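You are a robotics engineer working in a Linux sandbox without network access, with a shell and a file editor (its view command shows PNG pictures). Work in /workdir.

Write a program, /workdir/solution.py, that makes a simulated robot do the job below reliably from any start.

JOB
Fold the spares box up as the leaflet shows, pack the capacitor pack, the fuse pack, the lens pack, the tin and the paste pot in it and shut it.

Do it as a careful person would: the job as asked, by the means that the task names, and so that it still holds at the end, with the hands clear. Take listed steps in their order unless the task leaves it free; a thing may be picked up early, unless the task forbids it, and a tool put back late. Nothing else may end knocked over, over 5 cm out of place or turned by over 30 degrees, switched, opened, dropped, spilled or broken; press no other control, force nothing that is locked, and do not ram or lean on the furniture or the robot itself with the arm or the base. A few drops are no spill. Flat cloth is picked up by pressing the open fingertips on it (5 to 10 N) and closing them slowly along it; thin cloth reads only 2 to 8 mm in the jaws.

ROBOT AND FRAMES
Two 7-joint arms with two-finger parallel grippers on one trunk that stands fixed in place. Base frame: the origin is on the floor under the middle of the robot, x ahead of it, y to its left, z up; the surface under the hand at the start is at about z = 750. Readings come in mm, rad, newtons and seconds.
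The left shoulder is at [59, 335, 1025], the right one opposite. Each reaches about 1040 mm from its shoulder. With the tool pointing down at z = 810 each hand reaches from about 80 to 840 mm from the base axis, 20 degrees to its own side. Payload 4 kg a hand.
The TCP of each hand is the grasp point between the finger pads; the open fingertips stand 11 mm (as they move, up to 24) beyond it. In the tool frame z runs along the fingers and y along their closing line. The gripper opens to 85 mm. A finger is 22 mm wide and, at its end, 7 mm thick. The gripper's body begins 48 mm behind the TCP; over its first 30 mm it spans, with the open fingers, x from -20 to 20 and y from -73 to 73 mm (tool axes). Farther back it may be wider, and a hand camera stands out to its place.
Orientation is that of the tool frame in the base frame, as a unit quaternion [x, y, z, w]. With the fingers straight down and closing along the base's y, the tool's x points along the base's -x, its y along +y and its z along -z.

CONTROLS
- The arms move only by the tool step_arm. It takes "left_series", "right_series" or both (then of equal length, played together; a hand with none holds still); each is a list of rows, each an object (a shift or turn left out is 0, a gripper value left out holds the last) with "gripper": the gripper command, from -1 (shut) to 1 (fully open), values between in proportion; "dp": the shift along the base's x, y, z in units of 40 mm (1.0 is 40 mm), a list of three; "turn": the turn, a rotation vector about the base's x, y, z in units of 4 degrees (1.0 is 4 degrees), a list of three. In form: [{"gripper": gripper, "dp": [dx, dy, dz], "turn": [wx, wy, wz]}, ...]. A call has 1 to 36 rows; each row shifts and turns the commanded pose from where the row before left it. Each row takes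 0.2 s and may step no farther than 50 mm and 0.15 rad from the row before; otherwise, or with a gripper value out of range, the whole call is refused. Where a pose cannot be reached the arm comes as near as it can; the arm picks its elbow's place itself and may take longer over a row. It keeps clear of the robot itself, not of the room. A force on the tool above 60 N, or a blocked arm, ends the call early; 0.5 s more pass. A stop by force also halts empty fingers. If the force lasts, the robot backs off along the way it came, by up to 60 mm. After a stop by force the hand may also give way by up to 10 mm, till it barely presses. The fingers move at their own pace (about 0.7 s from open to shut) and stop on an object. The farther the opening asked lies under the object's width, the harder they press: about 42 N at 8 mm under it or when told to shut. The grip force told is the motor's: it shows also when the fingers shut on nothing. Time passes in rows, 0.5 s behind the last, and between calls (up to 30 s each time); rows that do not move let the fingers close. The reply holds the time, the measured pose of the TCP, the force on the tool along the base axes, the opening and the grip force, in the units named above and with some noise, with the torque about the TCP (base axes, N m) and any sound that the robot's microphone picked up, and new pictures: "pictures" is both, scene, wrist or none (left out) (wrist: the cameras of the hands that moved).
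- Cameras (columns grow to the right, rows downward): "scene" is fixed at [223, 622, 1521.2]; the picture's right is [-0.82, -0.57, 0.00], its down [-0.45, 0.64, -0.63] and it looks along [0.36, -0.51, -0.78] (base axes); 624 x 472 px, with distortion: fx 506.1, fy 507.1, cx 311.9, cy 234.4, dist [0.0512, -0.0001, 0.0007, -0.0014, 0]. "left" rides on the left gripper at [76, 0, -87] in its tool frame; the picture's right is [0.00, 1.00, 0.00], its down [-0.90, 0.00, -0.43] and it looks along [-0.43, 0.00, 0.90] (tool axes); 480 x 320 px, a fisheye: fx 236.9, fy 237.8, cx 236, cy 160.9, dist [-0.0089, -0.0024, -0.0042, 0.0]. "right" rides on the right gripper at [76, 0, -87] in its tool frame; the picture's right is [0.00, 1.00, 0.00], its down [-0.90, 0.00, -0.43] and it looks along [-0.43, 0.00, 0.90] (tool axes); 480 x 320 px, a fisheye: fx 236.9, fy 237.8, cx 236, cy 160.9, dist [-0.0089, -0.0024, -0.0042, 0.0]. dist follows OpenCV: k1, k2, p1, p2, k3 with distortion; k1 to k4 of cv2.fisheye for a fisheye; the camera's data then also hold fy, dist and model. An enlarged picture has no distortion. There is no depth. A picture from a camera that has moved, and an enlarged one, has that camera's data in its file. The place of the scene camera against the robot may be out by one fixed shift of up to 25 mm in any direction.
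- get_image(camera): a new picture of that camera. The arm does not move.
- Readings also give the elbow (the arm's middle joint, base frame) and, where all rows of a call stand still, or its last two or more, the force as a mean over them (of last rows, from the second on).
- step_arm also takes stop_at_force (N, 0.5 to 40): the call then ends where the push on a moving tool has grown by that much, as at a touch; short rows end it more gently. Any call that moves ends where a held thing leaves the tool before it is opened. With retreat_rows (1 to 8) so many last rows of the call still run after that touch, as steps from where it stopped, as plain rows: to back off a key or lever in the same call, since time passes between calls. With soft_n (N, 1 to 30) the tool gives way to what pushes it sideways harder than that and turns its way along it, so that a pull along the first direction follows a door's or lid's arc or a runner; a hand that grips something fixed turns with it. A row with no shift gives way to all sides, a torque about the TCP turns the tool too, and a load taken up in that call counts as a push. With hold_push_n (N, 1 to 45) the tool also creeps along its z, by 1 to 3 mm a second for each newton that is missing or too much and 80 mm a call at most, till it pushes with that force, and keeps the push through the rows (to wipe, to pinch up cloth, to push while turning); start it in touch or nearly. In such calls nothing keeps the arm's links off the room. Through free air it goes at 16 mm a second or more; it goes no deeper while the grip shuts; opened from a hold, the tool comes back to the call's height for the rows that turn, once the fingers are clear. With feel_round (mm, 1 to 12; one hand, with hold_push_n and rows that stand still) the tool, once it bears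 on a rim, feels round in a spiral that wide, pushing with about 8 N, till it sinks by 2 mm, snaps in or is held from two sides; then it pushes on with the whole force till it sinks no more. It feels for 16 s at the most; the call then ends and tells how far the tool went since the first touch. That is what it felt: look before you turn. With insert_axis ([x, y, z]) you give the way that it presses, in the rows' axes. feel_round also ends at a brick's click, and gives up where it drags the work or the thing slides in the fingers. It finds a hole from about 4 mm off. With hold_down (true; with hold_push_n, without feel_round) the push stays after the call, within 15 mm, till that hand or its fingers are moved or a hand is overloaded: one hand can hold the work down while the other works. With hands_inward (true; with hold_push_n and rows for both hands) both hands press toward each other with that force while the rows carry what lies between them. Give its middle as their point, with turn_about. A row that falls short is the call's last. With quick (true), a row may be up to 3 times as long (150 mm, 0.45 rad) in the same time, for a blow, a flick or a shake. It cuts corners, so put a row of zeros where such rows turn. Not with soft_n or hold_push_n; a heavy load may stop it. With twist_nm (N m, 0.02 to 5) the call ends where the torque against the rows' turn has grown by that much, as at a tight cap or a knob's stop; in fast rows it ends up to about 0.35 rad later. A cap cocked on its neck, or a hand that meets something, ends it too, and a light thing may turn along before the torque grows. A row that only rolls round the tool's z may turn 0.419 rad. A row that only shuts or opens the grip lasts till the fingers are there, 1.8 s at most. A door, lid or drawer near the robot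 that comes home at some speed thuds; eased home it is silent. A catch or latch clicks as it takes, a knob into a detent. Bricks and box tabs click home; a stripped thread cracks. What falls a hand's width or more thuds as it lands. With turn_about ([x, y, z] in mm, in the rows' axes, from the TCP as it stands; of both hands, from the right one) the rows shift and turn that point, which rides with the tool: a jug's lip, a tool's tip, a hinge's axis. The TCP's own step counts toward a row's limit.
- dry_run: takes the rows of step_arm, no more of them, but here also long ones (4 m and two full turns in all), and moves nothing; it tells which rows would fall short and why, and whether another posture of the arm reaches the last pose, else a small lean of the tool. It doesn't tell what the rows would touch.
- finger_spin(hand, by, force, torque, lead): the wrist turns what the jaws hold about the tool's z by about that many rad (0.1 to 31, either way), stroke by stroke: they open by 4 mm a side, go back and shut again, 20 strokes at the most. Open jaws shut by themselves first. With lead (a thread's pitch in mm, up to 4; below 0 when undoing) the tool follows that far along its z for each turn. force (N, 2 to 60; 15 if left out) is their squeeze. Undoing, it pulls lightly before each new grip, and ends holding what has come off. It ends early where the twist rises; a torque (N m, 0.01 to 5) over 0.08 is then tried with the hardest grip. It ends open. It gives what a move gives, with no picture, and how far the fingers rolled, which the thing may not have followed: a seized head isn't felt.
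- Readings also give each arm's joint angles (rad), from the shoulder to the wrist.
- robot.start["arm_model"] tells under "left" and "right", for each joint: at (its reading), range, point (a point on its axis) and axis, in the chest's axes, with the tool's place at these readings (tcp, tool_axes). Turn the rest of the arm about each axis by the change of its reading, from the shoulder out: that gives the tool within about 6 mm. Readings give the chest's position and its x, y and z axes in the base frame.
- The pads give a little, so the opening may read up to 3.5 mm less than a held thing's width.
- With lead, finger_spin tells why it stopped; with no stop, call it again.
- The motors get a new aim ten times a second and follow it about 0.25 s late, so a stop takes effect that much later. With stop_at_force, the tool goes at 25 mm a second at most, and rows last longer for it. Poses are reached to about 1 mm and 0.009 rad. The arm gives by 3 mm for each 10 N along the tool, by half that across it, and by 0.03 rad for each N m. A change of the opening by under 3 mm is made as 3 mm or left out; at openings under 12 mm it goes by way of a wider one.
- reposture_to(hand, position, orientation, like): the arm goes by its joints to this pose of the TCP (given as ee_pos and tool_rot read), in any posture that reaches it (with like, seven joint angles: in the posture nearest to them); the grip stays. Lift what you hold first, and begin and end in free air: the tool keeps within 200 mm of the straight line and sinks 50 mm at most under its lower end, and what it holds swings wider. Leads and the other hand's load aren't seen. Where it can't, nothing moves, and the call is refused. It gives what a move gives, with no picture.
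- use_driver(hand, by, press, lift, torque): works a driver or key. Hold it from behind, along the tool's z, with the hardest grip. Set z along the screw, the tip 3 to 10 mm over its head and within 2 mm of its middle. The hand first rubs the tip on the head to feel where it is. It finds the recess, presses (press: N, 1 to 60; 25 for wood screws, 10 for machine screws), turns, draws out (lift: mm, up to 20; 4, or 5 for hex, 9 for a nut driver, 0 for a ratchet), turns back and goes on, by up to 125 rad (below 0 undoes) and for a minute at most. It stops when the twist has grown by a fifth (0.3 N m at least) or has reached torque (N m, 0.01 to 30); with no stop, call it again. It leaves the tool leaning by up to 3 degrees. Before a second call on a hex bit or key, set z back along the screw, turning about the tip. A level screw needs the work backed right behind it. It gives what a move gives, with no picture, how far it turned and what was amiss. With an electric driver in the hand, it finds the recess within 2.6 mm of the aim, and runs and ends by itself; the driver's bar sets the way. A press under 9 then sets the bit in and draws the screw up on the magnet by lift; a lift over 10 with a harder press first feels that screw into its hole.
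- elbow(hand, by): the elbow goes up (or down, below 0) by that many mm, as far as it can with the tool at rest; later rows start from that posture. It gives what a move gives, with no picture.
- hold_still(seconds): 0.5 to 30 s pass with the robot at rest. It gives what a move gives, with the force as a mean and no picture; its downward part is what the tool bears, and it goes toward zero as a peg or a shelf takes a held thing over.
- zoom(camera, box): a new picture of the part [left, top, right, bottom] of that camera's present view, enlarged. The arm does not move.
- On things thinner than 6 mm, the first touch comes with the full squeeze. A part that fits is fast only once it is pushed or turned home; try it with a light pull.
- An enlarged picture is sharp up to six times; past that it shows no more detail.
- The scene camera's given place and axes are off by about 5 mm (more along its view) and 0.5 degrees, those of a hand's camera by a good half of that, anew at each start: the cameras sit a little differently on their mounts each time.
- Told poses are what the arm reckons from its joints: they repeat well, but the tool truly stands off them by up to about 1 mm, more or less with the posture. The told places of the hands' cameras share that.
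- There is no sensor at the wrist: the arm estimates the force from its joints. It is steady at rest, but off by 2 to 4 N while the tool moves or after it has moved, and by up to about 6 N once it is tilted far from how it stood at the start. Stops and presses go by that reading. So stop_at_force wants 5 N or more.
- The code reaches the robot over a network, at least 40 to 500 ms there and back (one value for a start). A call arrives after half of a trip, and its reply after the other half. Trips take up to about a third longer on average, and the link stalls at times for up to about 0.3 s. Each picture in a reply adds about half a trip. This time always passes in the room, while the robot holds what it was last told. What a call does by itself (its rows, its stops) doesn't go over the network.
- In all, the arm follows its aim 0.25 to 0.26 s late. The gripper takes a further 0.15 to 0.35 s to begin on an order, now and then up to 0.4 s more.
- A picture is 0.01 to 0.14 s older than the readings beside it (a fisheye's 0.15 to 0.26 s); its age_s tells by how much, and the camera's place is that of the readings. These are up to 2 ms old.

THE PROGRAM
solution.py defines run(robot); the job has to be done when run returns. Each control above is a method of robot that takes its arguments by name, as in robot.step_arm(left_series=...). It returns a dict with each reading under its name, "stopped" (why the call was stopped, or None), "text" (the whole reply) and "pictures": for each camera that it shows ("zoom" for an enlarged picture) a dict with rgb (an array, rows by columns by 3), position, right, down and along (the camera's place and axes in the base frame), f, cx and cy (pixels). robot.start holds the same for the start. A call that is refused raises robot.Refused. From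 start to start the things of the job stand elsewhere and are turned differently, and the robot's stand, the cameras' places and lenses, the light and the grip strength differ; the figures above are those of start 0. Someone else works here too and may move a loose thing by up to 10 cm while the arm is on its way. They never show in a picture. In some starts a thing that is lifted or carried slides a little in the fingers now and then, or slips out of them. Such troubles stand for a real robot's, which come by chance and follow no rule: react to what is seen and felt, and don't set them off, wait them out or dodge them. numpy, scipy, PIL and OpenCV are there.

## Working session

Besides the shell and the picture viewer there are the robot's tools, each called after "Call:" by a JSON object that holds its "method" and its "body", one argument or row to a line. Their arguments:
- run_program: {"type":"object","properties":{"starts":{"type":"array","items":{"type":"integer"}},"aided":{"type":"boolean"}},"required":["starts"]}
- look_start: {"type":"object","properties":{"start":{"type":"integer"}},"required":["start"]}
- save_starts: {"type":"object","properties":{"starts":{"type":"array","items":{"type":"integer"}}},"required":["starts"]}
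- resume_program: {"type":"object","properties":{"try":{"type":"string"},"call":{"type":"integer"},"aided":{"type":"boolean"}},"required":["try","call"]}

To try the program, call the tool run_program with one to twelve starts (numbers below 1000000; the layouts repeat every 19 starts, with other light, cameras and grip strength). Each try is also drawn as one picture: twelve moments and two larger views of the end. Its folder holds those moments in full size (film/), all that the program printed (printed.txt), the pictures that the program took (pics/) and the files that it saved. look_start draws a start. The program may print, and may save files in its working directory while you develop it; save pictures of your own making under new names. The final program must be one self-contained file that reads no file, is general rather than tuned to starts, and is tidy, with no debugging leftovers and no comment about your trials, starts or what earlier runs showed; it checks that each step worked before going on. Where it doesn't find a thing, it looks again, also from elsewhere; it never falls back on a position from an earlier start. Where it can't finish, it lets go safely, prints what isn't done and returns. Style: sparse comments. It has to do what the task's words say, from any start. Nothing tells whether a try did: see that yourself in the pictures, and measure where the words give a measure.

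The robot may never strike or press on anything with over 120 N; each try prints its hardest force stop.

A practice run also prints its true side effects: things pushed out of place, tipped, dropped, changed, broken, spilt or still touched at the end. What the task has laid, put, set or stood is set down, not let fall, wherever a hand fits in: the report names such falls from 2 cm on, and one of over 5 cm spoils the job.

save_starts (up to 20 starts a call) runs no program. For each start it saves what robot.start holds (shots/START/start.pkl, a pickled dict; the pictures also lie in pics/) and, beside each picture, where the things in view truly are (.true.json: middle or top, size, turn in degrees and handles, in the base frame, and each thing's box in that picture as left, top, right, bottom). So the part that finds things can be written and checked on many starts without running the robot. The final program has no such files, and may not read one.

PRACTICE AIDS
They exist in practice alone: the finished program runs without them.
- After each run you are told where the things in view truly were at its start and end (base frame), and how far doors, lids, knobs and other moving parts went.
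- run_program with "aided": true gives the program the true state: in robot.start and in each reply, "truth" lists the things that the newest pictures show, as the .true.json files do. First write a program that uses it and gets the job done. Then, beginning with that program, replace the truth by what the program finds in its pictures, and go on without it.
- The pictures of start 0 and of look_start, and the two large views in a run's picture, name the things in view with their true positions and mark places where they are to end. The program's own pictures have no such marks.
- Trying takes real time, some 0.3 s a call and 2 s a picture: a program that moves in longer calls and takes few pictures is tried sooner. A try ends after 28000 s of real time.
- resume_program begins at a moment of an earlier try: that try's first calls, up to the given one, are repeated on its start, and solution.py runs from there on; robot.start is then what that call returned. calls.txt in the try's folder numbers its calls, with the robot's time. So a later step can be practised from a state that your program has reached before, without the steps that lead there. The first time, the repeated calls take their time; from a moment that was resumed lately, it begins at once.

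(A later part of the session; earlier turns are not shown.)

View /workdir/tmp/a.png

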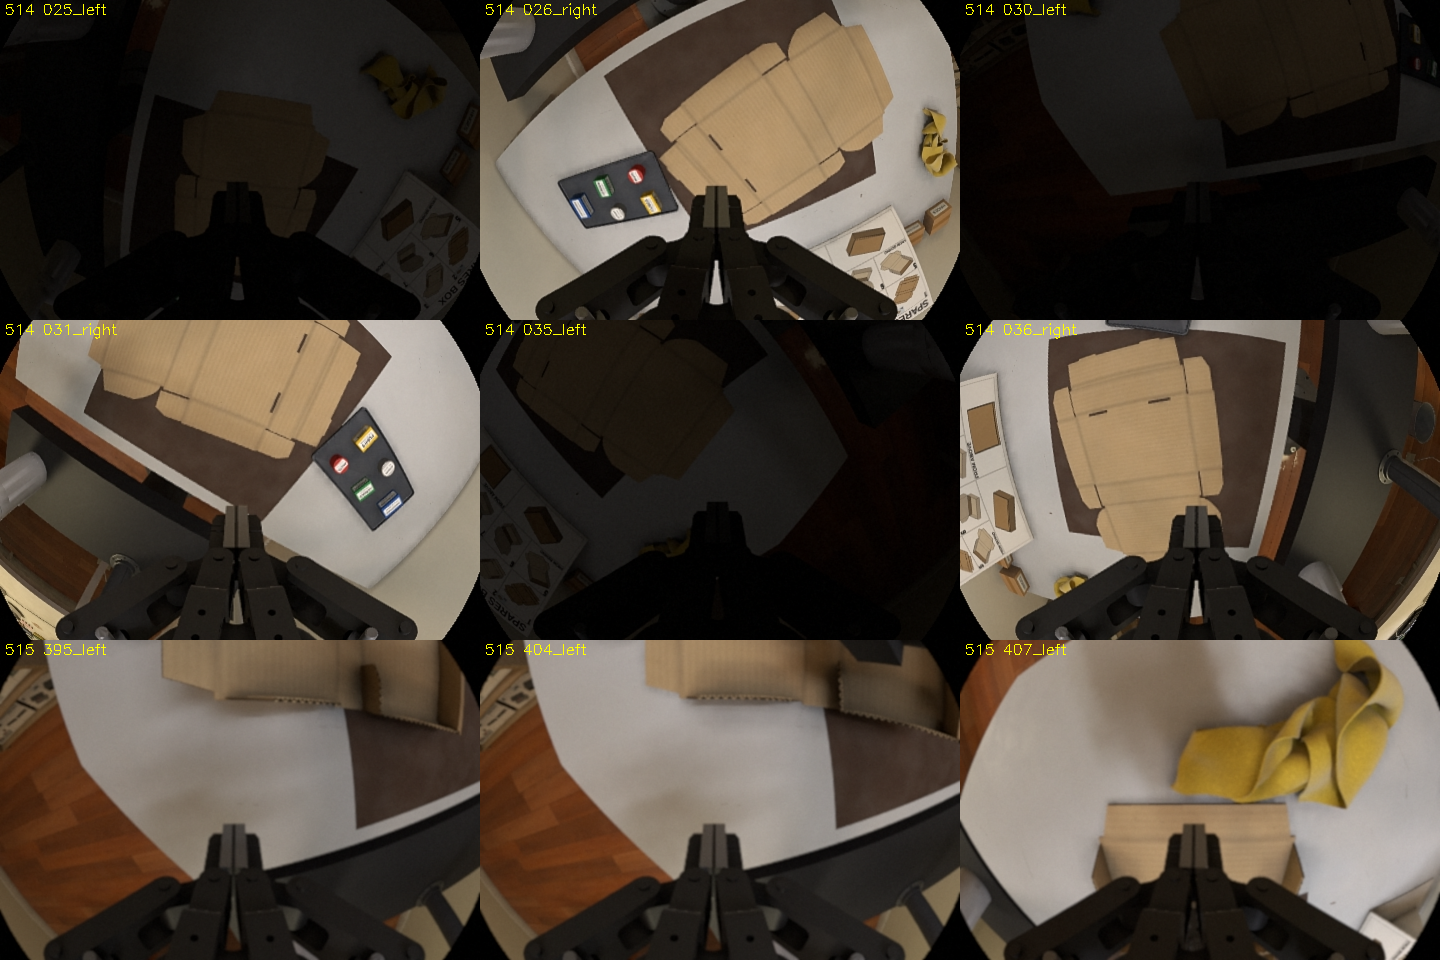

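```bash
cd /workdir && wc -l src/*.py && cat mk.sh && cat src/core.py src/see.py
```

```text
   347 src/core.py
   237 src/core_old.py
   252 src/core_v2.py
   129 src/dev.py
    43 src/dev_old.py
   249 src/fold.py
   118 src/fold_old.py
   504 src/job.py
   110 src/lib0.py
   102 src/lib1.py
    62 src/ops.py
    57 src/plan.py
   321 src/see.py
   286 src/see_v2.py
    84 src/things.py
  2901 total
#!/bin/bash
# mk.sh [final] [extra files]
cd /workdir; F="src/core.py src/see.py src/plan.py src/things.py src/fold.py src/job.py"
if [ "$1" = final ]; then cat $F > solution.py; else cat $F src/dev.py "$@" > solution.py; fi
python3 -m py_compile solution.py
"""Folds the spares box in the leaflet's order, packs the five spares in it and shuts it.

One hand holds the card down while the other works a crease; the hand cameras check each fold against a model of the blank.
Lengths are in mm, angles in degrees.
"""
import itertools
import re
from contextlib import suppress
from functools import partial

import cv2
import numpy as np
from scipy.signal import fftconvolve
from scipy.spatial.transform import Rotation

LEFT, RIGHT = 'left', 'right'
HANDS = (LEFT, RIGHT)
OTHER = {LEFT: RIGHT, RIGHT: LEFT}
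MIRROR = {LEFT: 1, RIGHT: -1}
TABLE = 750.0
UP = np.array([0.0, 0.0, 1.0])
DOWN = Rotation.from_quat([1, 0, 0, 0])
SHOULDER = {LEFT: np.array([59.0, 335.0, 1025.0]), RIGHT: np.array([59.0, -335.0, 1025.0])}
UPPER_ARM, FOREARM, WRIST_TO_TCP = 420.8, 314.4, 309.5
FINGER = 11.0  # half the width of a finger
GIVE = 0.6  # mm that a fingertip yields sideways for each newton


class Trouble(Exception):
    pass


def sin(a):
    return np.sin(np.radians(a))


def cos(a):
    return np.cos(np.radians(a))


def heading(a):
    return np.array([cos(a), sin(a), 0.0])


def bearing(v):
    return np.degrees(np.arctan2(v[1], v[0]))


def wrap(a):
    return (a + 180) % 360 - 180


def turn_z(a):
    return Rotation.from_euler('z', a, degrees=True)


class Frame:
    """A frame lying on the table."""

    def __init__(self, x, y, yaw):
        self.origin = np.array([x, y, TABLE], float)
        self.yaw = float(yaw)
        self.axes = turn_z(yaw).as_matrix()

    def world(self, q):
        return self.origin + np.asarray(q, float) @ self.axes.T

    def local(self, p):
        return (np.asarray(p, float) - self.origin) @ self.axes

    def place(self, s):
        return np.array([*self.world(s[:3]), s[3] + self.yaw, *(self.axes[:2, :2] @ s[4:6]), s[6]])


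WORLD = Frame(0, 0, 0)

# A hand pose is [fingertip x, y, z, bearing of its camera, lean of the hand along x, y, opening].


def tip_length(opening):
    return np.sqrt(57.5 ** 2 - (opening / 2 - 5.5) ** 2) - 33


def rotation_of(s):
    return Rotation.from_rotvec(np.radians([-s[5], s[4], 0])) * turn_z(s[3]) * DOWN


def tcp_of(s):
    return s[:3] - rotation_of(s).apply([0, 0, tip_length(s[6])])


def pose(point, camera=0, lean=(0, 0), opening=0.0):
    return np.array([*point, camera, lean[0], lean[1], opening], float)


def pose_of(point, rot, opening, near=0):
    up = -rot.apply(UP)
    lean = heading(bearing(up)) * np.degrees(np.arctan2(np.hypot(up[0], up[1]), up[2]))
    upright = Rotation.from_rotvec(np.radians([lean[1], -lean[0], 0])) * rot
    return pose(point, near + wrap(bearing(upright.apply([1, 0, 0])) - near), lean, opening)


def on_edge(point, camera, toward, lean, upper=False):
    """Shut fingers leaning toward a bearing, with the lower or the upper edge of their end at the point."""
    half = FINGER * abs(cos(camera - toward)) + 4 * abs(sin(camera - toward))
    offset = half * (cos(lean) * heading(toward) - sin(lean) * UP)
    return pose(point + (offset if upper else -offset), camera, lean * heading(toward))


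def moved(s, shift=(0, 0, 0), opening=None):
    s = s.copy()
    s[:3] += shift
    if opening is not None:
        s[6] = opening
    return s


def at_height(s, z):
    return moved(s, (z - s[2]) * UP)


def wrist_of(s):
    return tcp_of(s) - rotation_of(s).apply([0, 0, WRIST_TO_TCP])


def radial_of(hand, s):
    return bearing(wrist_of(s) - SHOULDER[hand])


def unwind(hand, s):
    """The same pose, its camera bearing counted on the turn that the wrist can make."""
    radial = radial_of(hand, s)
    return pose(s[:3], radial + wrap(s[3] - radial), s[4:6], s[6])


def rows_between(a, b, speed, spin):
    turn = abs(b[3] - a[3]) + np.linalg.norm(b[4:6] - a[4:6])
    return max(1, int(np.ceil(max(np.linalg.norm(tcp_of(b) - tcp_of(a)) / speed, turn / spin) - 1e-6)))


def posture(hand, s):
    """Joint angles in degrees and the elbow's place, with the elbow straight up."""
    d = wrist_of(s) - SHOULDER[hand]
    span = np.clip(np.linalg.norm(d), 120, UPPER_ARM + FOREARM - 0.1)
    bend = np.degrees(np.arccos((span ** 2 - UPPER_ARM ** 2 - FOREARM ** 2) / (2 * UPPER_ARM * FOREARM)))
    tilt = np.degrees(np.arctan2(np.hypot(d[0], d[1]), d[2]) - np.arctan2(FOREARM * sin(bend), UPPER_ARM + FOREARM * cos(bend)))
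    forearm = Rotation.from_euler('ZY', [bearing(d), tilt + bend], degrees=True)
    wrist = (forearm.inv() * rotation_of(s) * turn_z(180)).as_euler('ZYZ', degrees=True)
    elbow = SHOULDER[hand] + UPPER_ARM * (heading(bearing(d)) * sin(tilt) + UP * cos(tilt))
    return np.array([-bearing(d), tilt, 0, bend, *wrist]) * MIRROR[hand] ** np.arange(1, 8), elbow


# Balls round a finger: how far out from the tool's axis, how much farther for each mm of opening, how far behind the tip, radius.
FINGER_BALLS = np.array([(4, 0.5, 6, 14), (4, 0.5, 22, 14), (12, 0.5, 40, 20), (22, 0.5, 58, 22), (32, 0.35, 76, 23), (38, 0.1, 95, 23)])
BODY_BALLS = np.array([(80, 0, 129, 35), (50, 0, 140, 28)] + [(0, 0, back, 46) for back in range(130, 340, 40)], float)


def balls(hand, s):
    """Centres and radii of balls that cover the hand and its arm."""
    fingers = [(0, side * (out + gain * s[6]), back, radius) for out, gain, back, radius in FINGER_BALLS for side in (-1, 1)]
    body = BODY_BALLS + [0, 0, tip_length(s[6]) - tip_length(0), 0]
    own = np.vstack([fingers, body])
    elbow, wrist = posture(hand, s)[1], wrist_of(s)
    arm = [wrist + t * (elbow - wrist) for t in np.linspace(0.17, 1, 6)] + [elbow + t * (SHOULDER[hand] - elbow) for t in (0.2, 0.4, 0.6)]
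    return np.vstack([s[:3] + rotation_of(s).apply(own[:, :3] * [1, 1, -1]), arm]), np.concatenate([own[:, 3], [52] * len(arm)])


def clearance(poses):
    (a, ra), (b, rb) = (balls(h, poses[h]) for h in HANDS)
    return (np.linalg.norm(a[:, None] - b, axis=2) - ra[:, None] - rb).min()


def narrowest(ways):
    """The least clearance while both hands go through their lists of poses."""
    stages = np.array([ways[h] for h in HANDS]).transpose(1, 0, 2)
    return min(clearance(dict(zip(HANDS, a + t * (b - a)))) for a, b in zip(stages, stages[1:])
               for t in np.linspace(0, 1, 2 + int(np.abs(b - a).max() / 30)))


def ease(hand, s):
    """About how many mm a pose lies inside what the arm can do."""
    span = np.linalg.norm(wrist_of(s) - SHOULDER[hand])
    return min(700 - span, span - 260, 3 * (170 - abs(posture(hand, s)[0][6])), np.hypot(s[0], s[1]) - 270)


PARKED = {LEFT: pose((400, 490, TABLE + 250)), RIGHT: pose((440, -350, TABLE + 250))}


class Arms:
    def __init__(self, robot):
        self.robot = robot
        self.settled = True
        self.reading = robot.start
        self.clicks = 0
        self.goal = {}
        for hand in HANDS:
            s = self.measured(hand, 0)
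            roll = np.degrees(self.reading[hand + '_joint angles'][6])
            self.goal[hand] = self.measured(hand, radial_of(hand, s) - MIRROR[hand] * roll)

    def take(self, reply):
        if 'left_ee_pos' in reply:
            self.reading = reply
            self.clicks += ''.join(re.findall(r'heard:.*', reply['text'])).count('click')
        return reply

    def measured(self, hand, near=None):
        near = self.goal[hand][3] if near is None else near
        rot = Rotation.from_quat(self.reading[hand + '_tool_rot'])
        opening = float(np.clip(self.opening(hand), 0, 85))
        return pose_of(self.reading[hand + '_ee_pos'] + rot.apply(UP * tip_length(opening)), rot, opening, near)

    def opening(self, hand):
        return self.reading[hand + '_grip_width']

    def force(self, hand):
        return np.array(self.reading[hand + '_contact_force'], float)

    def resync(self, hand):
        s = self.measured(hand)
        tcp = tcp_of(s)
        s[6] = self.goal[hand][6]
        self.goal[hand] = moved(s, tcp - tcp_of(s))

    def true_up(self, hand):
        """For a hand at rest in free air: a stop may have left it somewhere else than it was sent."""
        if np.linalg.norm(tcp_of(self.goal[hand]) - self.reading[hand + '_ee_pos']) > 2:
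            self.resync(hand)

    def raise_elbow(self, hand):
        if np.linalg.norm(posture(hand, self.goal[hand])[1] - self.reading[hand + '_elbow']) > 55:
            with suppress(self.robot.Refused):
                self.take(self.robot.elbow(hand=hand, by=300))
                self.settled = False

    def reposture(self, hand, s):
        s = unwind(hand, s)
        with suppress(self.robot.Refused):
            self.take(self.robot.reposture_to(hand=hand, position=list(tcp_of(s)), orientation=list(rotation_of(s).as_quat()),
                                              like=list(np.radians(posture(hand, s)[0]))))
            self.goal[hand] = s
            self.true_up(hand)

    def unflip(self, hand):
        """A wrist that has passed through its straight pose may be bent the other way round, and is then soon at its limits."""
        roll, bend = np.degrees(self.reading[hand + '_joint angles'][4:6])
        if abs(roll) > 100 and bend < -25:
            s = at_height(self.goal[hand], max(self.goal[hand][2], TABLE + 230))
            self.go(hand, s)
            self.reposture(hand, pose(s[:3], s[3], 30 * heading(bearing(SHOULDER[hand] - s[:3])), s[6]))

    def limber(self):
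        """With the hands high up: takes shoulders and wrists away from their limits, and shuts the fingers."""
        ways = {}
        for hand in HANDS:
            swing, lift = np.degrees(self.reading[hand + '_joint angles'][:2])
            if abs(swing) > 85 or lift < -10:
                self.reposture(hand, moved(PARKED[hand], opening=self.goal[hand][6]))
            s = self.goal[hand]
            radial = radial_of(hand, s)
            ways[hand] = [pose(s[:3], np.clip(s[3], radial - 125, radial + 125))]
        self.move(ways)

    def move(self, ways, speed=40, spin=7.5, **options):
        """Takes each hand through its list of poses, at that many mm and degrees a row; tells whether a touch ended it."""
        count = max(len(way) for way in ways.values())
        ways = {h: [unwind(h, s) for s in way + way[-1:] * (count - len(way))] for h, way in ways.items()}
        done = misses = 0
        while True:
            paths, progress = {h: [self.goal[h]] for h in ways}, [done]
            while progress[-1] < count and len(progress) <= 36:
                left = max(rows_between(paths[h][-1], ways[h][progress[-1]], speed, spin) for h in ways)
                for h, path in paths.items():
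                    path.append(path[-1] + (ways[h][progress[-1]] - path[-1]) / left)
                progress.append(progress[-1] + (left == 1))
            series = {h + '_series': self.rows(path) for h, path in paths.items()}
            try:
                reply = self.take(self.robot.step_arm(**series, **options))
            except self.robot.Refused as refusal:
                raise Trouble(str(refusal)) from refusal
            self.settled = False
            short = {h: int(row) for h, row in re.findall(r'(left|right) hand out of reach[^\n]*?row (\d+)', reply['text'])}
            slip = [int(row) - 1 for row in re.findall(r'stopped in row (\d+)[^\n]*?left the tool', reply['text'])]
            last = min([*short.values(), *slip, len(progress) - 1])
            done, misses = progress[last], misses + bool(short or slip)
            self.goal.update({h: path[last] for h, path in paths.items()})
            resting = {h: [self.goal[h]] for h in HANDS if h not in ways}
            for h in HANDS if reply['stopped'] else short:
                self.resync(h)
            if slip and resting:
                self.move(resting)  # a stop also slackens a hand that presses
            if misses > 3:
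                raise Trouble('a pose is out of reach')
            stopped = reply['stopped'] and not slip
            if stopped and 'stop_at_force' not in options:
                raise Trouble(reply['stopped'])
            if stopped or done == count:
                return stopped

    @staticmethod
    def rows(path):
        rows = []
        for a, b in zip(path, path[1:]):
            rows.append({'dp': list(np.round((tcp_of(b) - tcp_of(a)) / 40, 7)),
                         'turn': list(np.round((rotation_of(b) * rotation_of(a).inv()).as_rotvec(degrees=True) / 4, 7)),
                         'gripper': float(np.clip(b[6] / 42.5 - 1, -1, 1))})
        return rows

    def go(self, hand, *way, **options):
        return self.move({hand: list(way)}, **options)

    def grip(self, hand, opening):
        """Moves the fingers alone and returns the opening that they reach."""
        s = self.goal[hand]
        self.go(hand, moved(s, tcp_of(s) - tcp_of(moved(s, opening=opening)), opening))
        return self.opening(hand)

    def travel(self, targets, height):
        """Up, across and down; a hand that would be in the other's way waits at its parking place."""
        def aloft(hand, s):
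            return unwind(hand, at_height(s, max(s[2], TABLE + height)))

        for hand in targets:
            self.unflip(hand)
        best = (-np.inf, None)
        for detour in ((), (LEFT,), (RIGHT,), HANDS):
            ways = {}
            for h, target in targets.items():
                start, end = aloft(h, self.goal[h]), aloft(h, target)
                middle = [PARKED[h]] * 2 if h in detour else [start, end]
                ways[h] = [start, *middle, end]
            gap = min(10, narrowest({h: ways.get(h, [self.goal[h]] * 4) for h in HANDS}))
            if gap > best[0] + 2:
                best = (gap, ways)
        self.move({h: [*way, targets[h]] for h, way in best[1].items()})
        for hand in targets:
            self.raise_elbow(hand)

    def wait(self, seconds):
        self.settled = True
        return self.take(self.robot.hold_still(seconds=seconds))

    def look(self, hand):
        if not self.settled:
            self.wait(0.5)
        picture = self.take(self.robot.get_image(camera=hand))['pictures'][hand]
        return picture, {h: self.measured(h) for h in HANDS}


# ---------------------------------------------------------------- the blank, in its own frame: x along the front, y toward the lid

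BASE_X, BASE_Y, WALL, THICK = 101.5, 71.5, 45.0, 3.0
LID_END, TUCK = 249.5, 37.0


def strip(y0, y1, half0, half1):
    return [(-half0, y0), (half0, y0), (half1, y1), (-half1, y1)]


INNER_EDGE = [(96, -165), (74, -165), (73, -168), (40, -168), (39, -165)]
< truncated lines 383-405 >
...s = np.array([(*p, THICK / 2) for p in outline])
    points, directions = [], []
    for a, b in zip(corners, np.roll(corners, -1, axis=0)):
        length = np.linalg.norm(b - a)
        count = int(np.ceil(length / step))
        points += [a + (b - a) * (i + 0.5) / count for i in range(count)]
        directions += [(b - a) / length] * count
    return np.array(points), np.array(directions)


OUTLINES = {name: along_outline(panel[3]) for name, panel in PANELS.items()}


def placements(frame, angles):
    """For each panel, the matrix and offset that take its flat points into the room."""
    placed = {'table': (frame.axes, frame.origin)}
    for name, (parent, crease, out, _) in PANELS.items():
        axes, origin = placed[parent]
        hinge = np.array([*crease, THICK / 2])
        fold = cv2.Rodrigues(heading(out - 90) * np.radians(angles.get(name, 0)))[0]
        placed[name] = (axes @ fold, origin + axes @ (hinge - fold @ hinge))
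    return placed


def carry(placement, points):
    return points @ placement[0].T + placement[1]


# ---------------------------------------------------------------- pictures

MOUNT = np.array([76.3, 0, -86])
PAD_HEEL = np.array([11, 0, -36.6])
MAT, CELL = 410.0, 5.0
MAP_X, MAP_Y = np.arange(60, 1000, CELL), np.arange(-560, 720, CELL)


def sample(image, pixels):
    flat = pixels.reshape(-1, 2).astype(np.float32)
    padded = np.resize(flat, (len(flat) // 256 + 1, 256, 2))
    values = cv2.remap(image, padded, None, cv2.INTER_LINEAR)
    return values.reshape(-1, *image.shape[2:])[:len(flat)].reshape(*pixels.shape[:-1], *image.shape[2:])


def ramp(value, zero, one):
    return np.clip((value - zero) / (one - zero), 0, 1)


def tints(rgb, blur):
    """How much redder than green, how much greener than blue, and how bright each pixel is."""
    level = np.log(cv2.GaussianBlur(rgb, (0, 0), blur) + 3)
    return level[..., 0] - level[..., 1], level[..., 1] - level[..., 2], np.exp(level[..., 1])


class Camera:
    """What has been learnt of a hand camera: its error of place and its colour cast."""

    def __init__(self, hand):
        self.hand = hand
        self.error = np.zeros(6)
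        self.gain = self.heel = None

    def balance(self, pictures):
        rgb = np.vstack([p['rgb'] for p in pictures]).astype(np.float32)
        red, yellow, light = tints(rgb, 1.5)
        lit = (light > 0.5 * np.percentile(light, 95)) & (rgb.max(axis=2) < 250)
        pale = lit & (np.abs(red - 0.08) < 0.2) & (np.abs(yellow - 0.06) < 0.17)
        white = np.median(rgb[pale], axis=0) if pale.sum() > 2000 else np.ones(3, np.float32)
        self.gain = white[1] / white

    def find_heel(self, pictures):
        """The pixel where the gap between the shut pads ends: a mark whose place on the tool is known."""
        light = np.log(np.mean([p['rgb'] for p in pictures], axis=(0, 3)) + 10).astype(np.float32)
        pads = np.zeros((21, 33), np.float32)
        pads[:14, 3:30], pads[:14, 15:18] = 1, [0.6, 0, 0.6]
        left, top = int(pictures[0]['cx']) - 50, int(pictures[0]['cy']) + 25
        match = cv2.matchTemplate(light[top:top + 80, left:left + 100], cv2.GaussianBlur(pads, (0, 0), 0.8), cv2.TM_CCOEFF_NORMED)
        _, score, _, corner = cv2.minMaxLoc(cv2.resize(match, None, fx=8, fy=8, interpolation=cv2.INTER_CUBIC))
        self.heel = (np.array(corner) - 3.5) / 8 + [left + 16, top + 13.5] if score > 0.6 else None


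class View:
    def __init__(self, picture, poses, camera):
        self.camera = camera
        hand = poses[camera.hand]
        self.position = tcp_of(hand) + rotation_of(hand).apply(MOUNT)
        self.axes = np.array([picture[key] for key in ('right', 'down', 'along')], float)
        self.focus = np.array([picture['f'], picture['fy']])
        self.centre = np.array([picture['cx'], picture['cy']])
        self.lens = [*picture['dist'][3::-1], 1]
        self.rgb = picture['rgb'].astype(np.float32) * camera.gain
        self.red, self.yellow, self.light = tints(self.rgb, 1.0)
        self.card = (ramp(self.yellow - 0.7 * self.red, 0.04, 0.11) * ramp(self.red, 0.03, 0.08) * ramp(self.red, 0.45, 0.35)
                     * ramp(self.yellow, 0.95, 0.75) * ramp(self.light, 20, 35))
        self.clear = self.unhidden(poses)
        lit = self.light[(self.card > 0.5) & (self.clear > 0)]
        self.trust = self.clear * ramp(self.light / (np.percentile(lit, 70) if len(lit) else 1), 0.3, 0.45)
        self.heel = hand[:3] + rotation_of(hand).apply(PAD_HEEL)

    def project(self, points, error=None):
        error = self.camera.error if error is None else error
        d = ((points - self.position) @ self.axes.T - error[:3]) @ cv2.Rodrigues(np.radians(error[3:]))[0]
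        off = np.hypot(d[..., 0], d[..., 1]) + 1e-9
        angle = np.arctan2(off, d[..., 2])
        angle = np.where(angle < 1.3, angle * np.polyval(self.lens, angle ** 2), angle)
        return self.centre + self.focus * d[..., :2] * (angle / off)[..., None]

    def unhidden(self, poses):
        mask = np.zeros(self.light.shape, np.uint8)
        cv2.circle(mask, tuple(int(c) for c in self.centre), int(0.97 * self.focus[0]), 1, -1)
        mask[:2], mask[-2:], mask[:, :2], mask[:, -2:] = 0, 0, 0, 0
        for hand in HANDS:
            centres, radii = balls(hand, poses[hand])
            for pixel, distance, radius in zip(self.project(centres), np.linalg.norm(centres - self.position, axis=1), radii):
                if distance > 1.8 * radius:
                    cv2.circle(mask, (int(pixel[0]), int(pixel[1])), int(1.1 * self.focus[0] * np.arcsin(radius / distance)), 0, -1)
        return mask.astype(np.float32)

    def shadow(self, placed):
        """The pixels that the card covers when its panels lie as placed."""
        mask = np.zeros(self.light.shape, np.uint8)
        for name, (points, _) in OUTLINES.items():
            for face in (-THICK / 2, THICK / 2):
                cv2.fillPoly(mask, [(self.project(carry(placed[name], points + face * UP)) * 16).astype(np.int32)], 1, shift=4)
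        return mask.astype(np.float32)

    def edges(self, placed, reach):
        """Points of the card's silhouette, each with its normal and the pixel where that edge is seen."""
        shadow, found, expected = self.shadow(placed), {}, 0
        steps = np.arange(-reach - 3, reach + 3.1, 0.5)
        for name, (points, directions) in OUTLINES.items():
            at = self.project(carry(placed[name], points))
            normal = (self.project(carry(placed[name], points + directions)) - at) @ [[0, 1], [-1, 0]]
            normal /= np.linalg.norm(normal, axis=1, keepdims=True) + 1e-9
            normal *= np.sign(np.sum(normal * (at - at.mean(axis=0)), axis=1, keepdims=True))
            top = np.sum((self.project(carry(placed[name], points + THICK / 2 * UP)) - at) * normal, axis=1)
            points = points + np.where(top > 0, 0.5, -0.2)[:, None] * THICK * UP
            at = self.project(carry(placed[name], points))
            line = at[:, None] + steps[:, None] * normal[:, None]
            covered = sample(shadow, line)
            keep = ((covered[:, steps >= 3].max(axis=1) < 0.5) & (covered[:, np.abs(steps + 2.5) < 1].min(axis=1) > 0.5)
                    & (sample(self.clear, line).min(axis=1) > 0.99))
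            if not keep.any():
                continue
            expected += keep.sum()
            card, colour = sample(self.card, line[keep]), sample(self.rgb, line[keep])
            drop = card[:, :-12] - card[:, 12:]
            slope = np.linalg.norm(colour[:, 7:-5] - colour[:, 5:-7], axis=2)
            peak = np.argmax(slope * (drop > 0.5), axis=1)
            near = np.abs(np.arange(slope.shape[1]) - peak[:, None]) <= 3
            weight = near * slope ** 2 + 1e-9
            offset = weight @ steps[6:-6] / weight.sum(axis=1)
            seen = drop[np.arange(len(peak)), peak] > 0.5
            if seen.any():
                found[name] = (points[keep][seen], normal[keep][seen], (at[keep] + offset[:, None] * normal[keep])[seen])
        return found, expected


def mosaic(views, image_of, height, unseen):
    """A map of the table's plane at that height, as the mean over the views."""
    grid = np.stack([*np.meshgrid(MAP_X, MAP_Y, indexing='ij'), np.full((len(MAP_X), len(MAP_Y)), TABLE + height)], axis=-1)
    total, weight = 1e-3 * unseen, 1e-3
    for view in views:
        pixels = view.project(grid)
        steep = ((view.position[2] - TABLE) / np.linalg.norm(grid - view.position, axis=2)) ** 4 * sample(view.clear, pixels)
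        total, weight = total + steep * sample(image_of(view).astype(np.float32), pixels), weight + steep
    return total / weight


def search(views, angles, yaws):
    """Of the poses at which the card's panels lie on card-coloured pixels, the one whose silhouette fits best."""
    placed = placements(WORLD, angles)
    points = np.vstack([carry(placed[name], p[::3] + 0.08 * (p.mean(axis=0) - p[::3])) for name, (p, _) in OUTLINES.items()])
    heights = np.round((points[:, 2] - TABLE) / 14) * 14
    layers = {h: np.pad(cv2.blur(mosaic(views, lambda v: v.card, h, 0.6), (2, 2)), 70).astype(np.float32) for h in set(heights)}
    found = []
    for yaw in yaws:
        cells = np.round(turn_z(yaw).apply(points)[:, :2] / CELL).astype(int) + 70
        score = sum(layers[h][i:i + len(MAP_X), j:j + len(MAP_Y)] for h, (i, j) in zip(heights, cells)) / len(points)
        i, j = np.unravel_index(score.argmax(), score.shape)
        found.append((score[i, j], MAP_X[i], MAP_Y[j], yaw))
    likely = [Frame(*max(found[first:first + 16])[1:]) for first in range(0, len(found), 16)]
    return max(likely, key=lambda frame: fit(views, frame, angles)[2])


def fit(views, frame, angles, cameras=(), reaches=(12, 6, 3), drift=8):
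    """Fits the pose, the folded creases and the cameras' errors to the silhouettes.

    Returns the pose, the angles and the share of the silhouette that was found where it then belongs."""
    start = np.concatenate([frame.origin[:2], [frame.yaw], list(angles.values()), *[c.error for c in cameras]])
    doubt = np.concatenate([[drift, drift, drift / 3], [4] * len(angles), [3, 3, 6, 0.3, 0.3, 0.3] * len(cameras)])

    def unpack(x):
        errors = dict(zip(cameras, x[3 + len(angles):].reshape(-1, 6)))
        return Frame(*x[:3]), dict(zip(angles, x[3:])), errors

    def misses(x):
        frame, angles, errors = unpack(x)
        placed, parts = placements(frame, angles), [np.zeros(0)]
        for view, (found, _) in zip(views, edges):
            if found:
                points = np.vstack([carry(placed[name], edge[0]) for name, edge in found.items()])
                normals, pixels = (np.vstack([edge[k] for edge in found.values()]) for k in (1, 2))
                parts.append(np.sum((view.project(points, errors.get(view.camera)) - pixels) * normals, axis=1))
        return np.concatenate(parts)

    def strains(x):
        errors = unpack(x)[2]
        heels = [(np.mean([v.project(v.heel, errors[c]) for v in views if v.camera is c], axis=0) - c.heel) / 0.2
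                 for c in cameras if c.heel is not None]
        return np.concatenate([(x - start) / doubt, *heels])

    def linearised(function, x):
        value = function(x)
        return value, np.array([(function(x + step) - value) / 0.05 for step in 0.05 * np.eye(len(x))])

    x = start.copy()
    for reach in reaches:
        edges = [view.edges(placements(*unpack(x)[:2]), reach) for view in views]
        for _ in range(3):
            (miss, slopes), (strain, springs) = linearised(misses, x), linearised(strains, x)
            weighted = slopes / (1 + (miss / (0.3 * reach)) ** 2)
            x = x - np.linalg.solve(weighted @ slopes.T + springs @ springs.T, weighted @ miss + springs @ strain)
        for camera, error in unpack(x)[2].items():
            camera.error = error
    return *unpack(x)[:2], np.sum(np.abs(misses(x)) < 2) / max(40, sum(count for _, count in edges))


def likeliest(views, frame, angles, choices):
    """The angles, as expected or changed by one of the choices, at which the card best covers what is card-coloured."""
    def cover(choice):
        placed = placements(frame, {**angles, **choice})
        surprise = sum(abs(angle - angles.get(name, 0)) for name, angle in choice.items())
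        return sum(np.sum((v.card - 0.5) * v.trust * v.shadow(placed)) for v in views) - 2 * surprise

    return {**angles, **max([{}, *choices], key=cover)}


def interpret(views, frame, angles, doubts, **options):
    """As fit; each doubt is a list of ways that some of the creases may stand, and only these get new angles."""
    if doubts:
        frame = fit(views, frame, angles, **options)[0]
    for choices in doubts:
        angles = likeliest(views, frame, angles, choices)
    frame, fitted, share = fit(views, frame, angles, **options)
    return frame, {**angles, **{name: fitted.get(name, 0) for choices in doubts for name in choices[0]}}, share


def sweep(name, low, high):
    return [{name: angle} for angle in range(low, high + 1, 7)]


def on_table(view):
    pale = (np.abs(view.red) < 0.12) & (np.abs(view.yellow) < 0.16) & (view.clear > 0)
    return pale & (view.light / np.percentile(view.light[pale], 80) + view.yellow > 0.6) if pale.any() else pale


def on_mat(view):
    return (np.abs(view.red - 0.22) < 0.11) & (np.abs(view.yellow - 0.14) < 0.13) & (view.card < 0.3) & (view.light > 25)


def cells_of(points):
    return (np.clip(np.round((points[..., 0] - MAP_X[0]) / CELL), 0, len(MAP_X) - 1).astype(int),
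            np.clip(np.round((points[..., 1] - MAP_Y[0]) / CELL), 0, len(MAP_Y) - 1).astype(int))


class Room:
    """Maps of the distance to the nearest thing on the table (gap), and to that or to the table's near edge (free).

    The leaflet stands behind the mat and is as pale as the table, so nothing beyond the mat's far edge counts as free."""

    def __init__(self, views, frame, angles):
        def distance(blocked):
            return CELL * (cv2.distanceTransform(1 - blocked, cv2.DIST_L2, 5) - cv2.distanceTransform(blocked, cv2.DIST_L2, 5))

        mat = mosaic(views, on_mat, 0, 0)
        blank = mosaic(views, lambda v: cv2.dilate(v.shadow(placements(frame, angles)), np.ones((9, 9))), 0, 0)
        blocked = cv2.medianBlur(np.uint8((mat + mosaic(views, on_table, 0, 0) < 0.5) & (blank < 0.5)), 3)
        blocked = cv2.morphologyEx(blocked, cv2.MORPH_OPEN, np.ones((3, 3)))
        # Labels are as pale as the table and leave holes.
        blocked = cv2.morphologyEx(blocked, cv2.MORPH_CLOSE, cv2.getStructuringElement(cv2.MORPH_ELLIPSE, (15, 15)))
        rows = np.flatnonzero(cv2.morphologyEx(np.uint8(mat > 0.7), cv2.MORPH_OPEN, np.ones((4, 4))).sum(axis=1) > 5)
        self.far = MAP_X[rows[-1]] if len(rows) else MAP_X[-1]
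        blocked[MAP_X > self.far + 30] = 1
        self.free = distance(blocked)
        blocked[MAP_X < self.far - MAT] = 0
        self.gap = distance(blocked)
```

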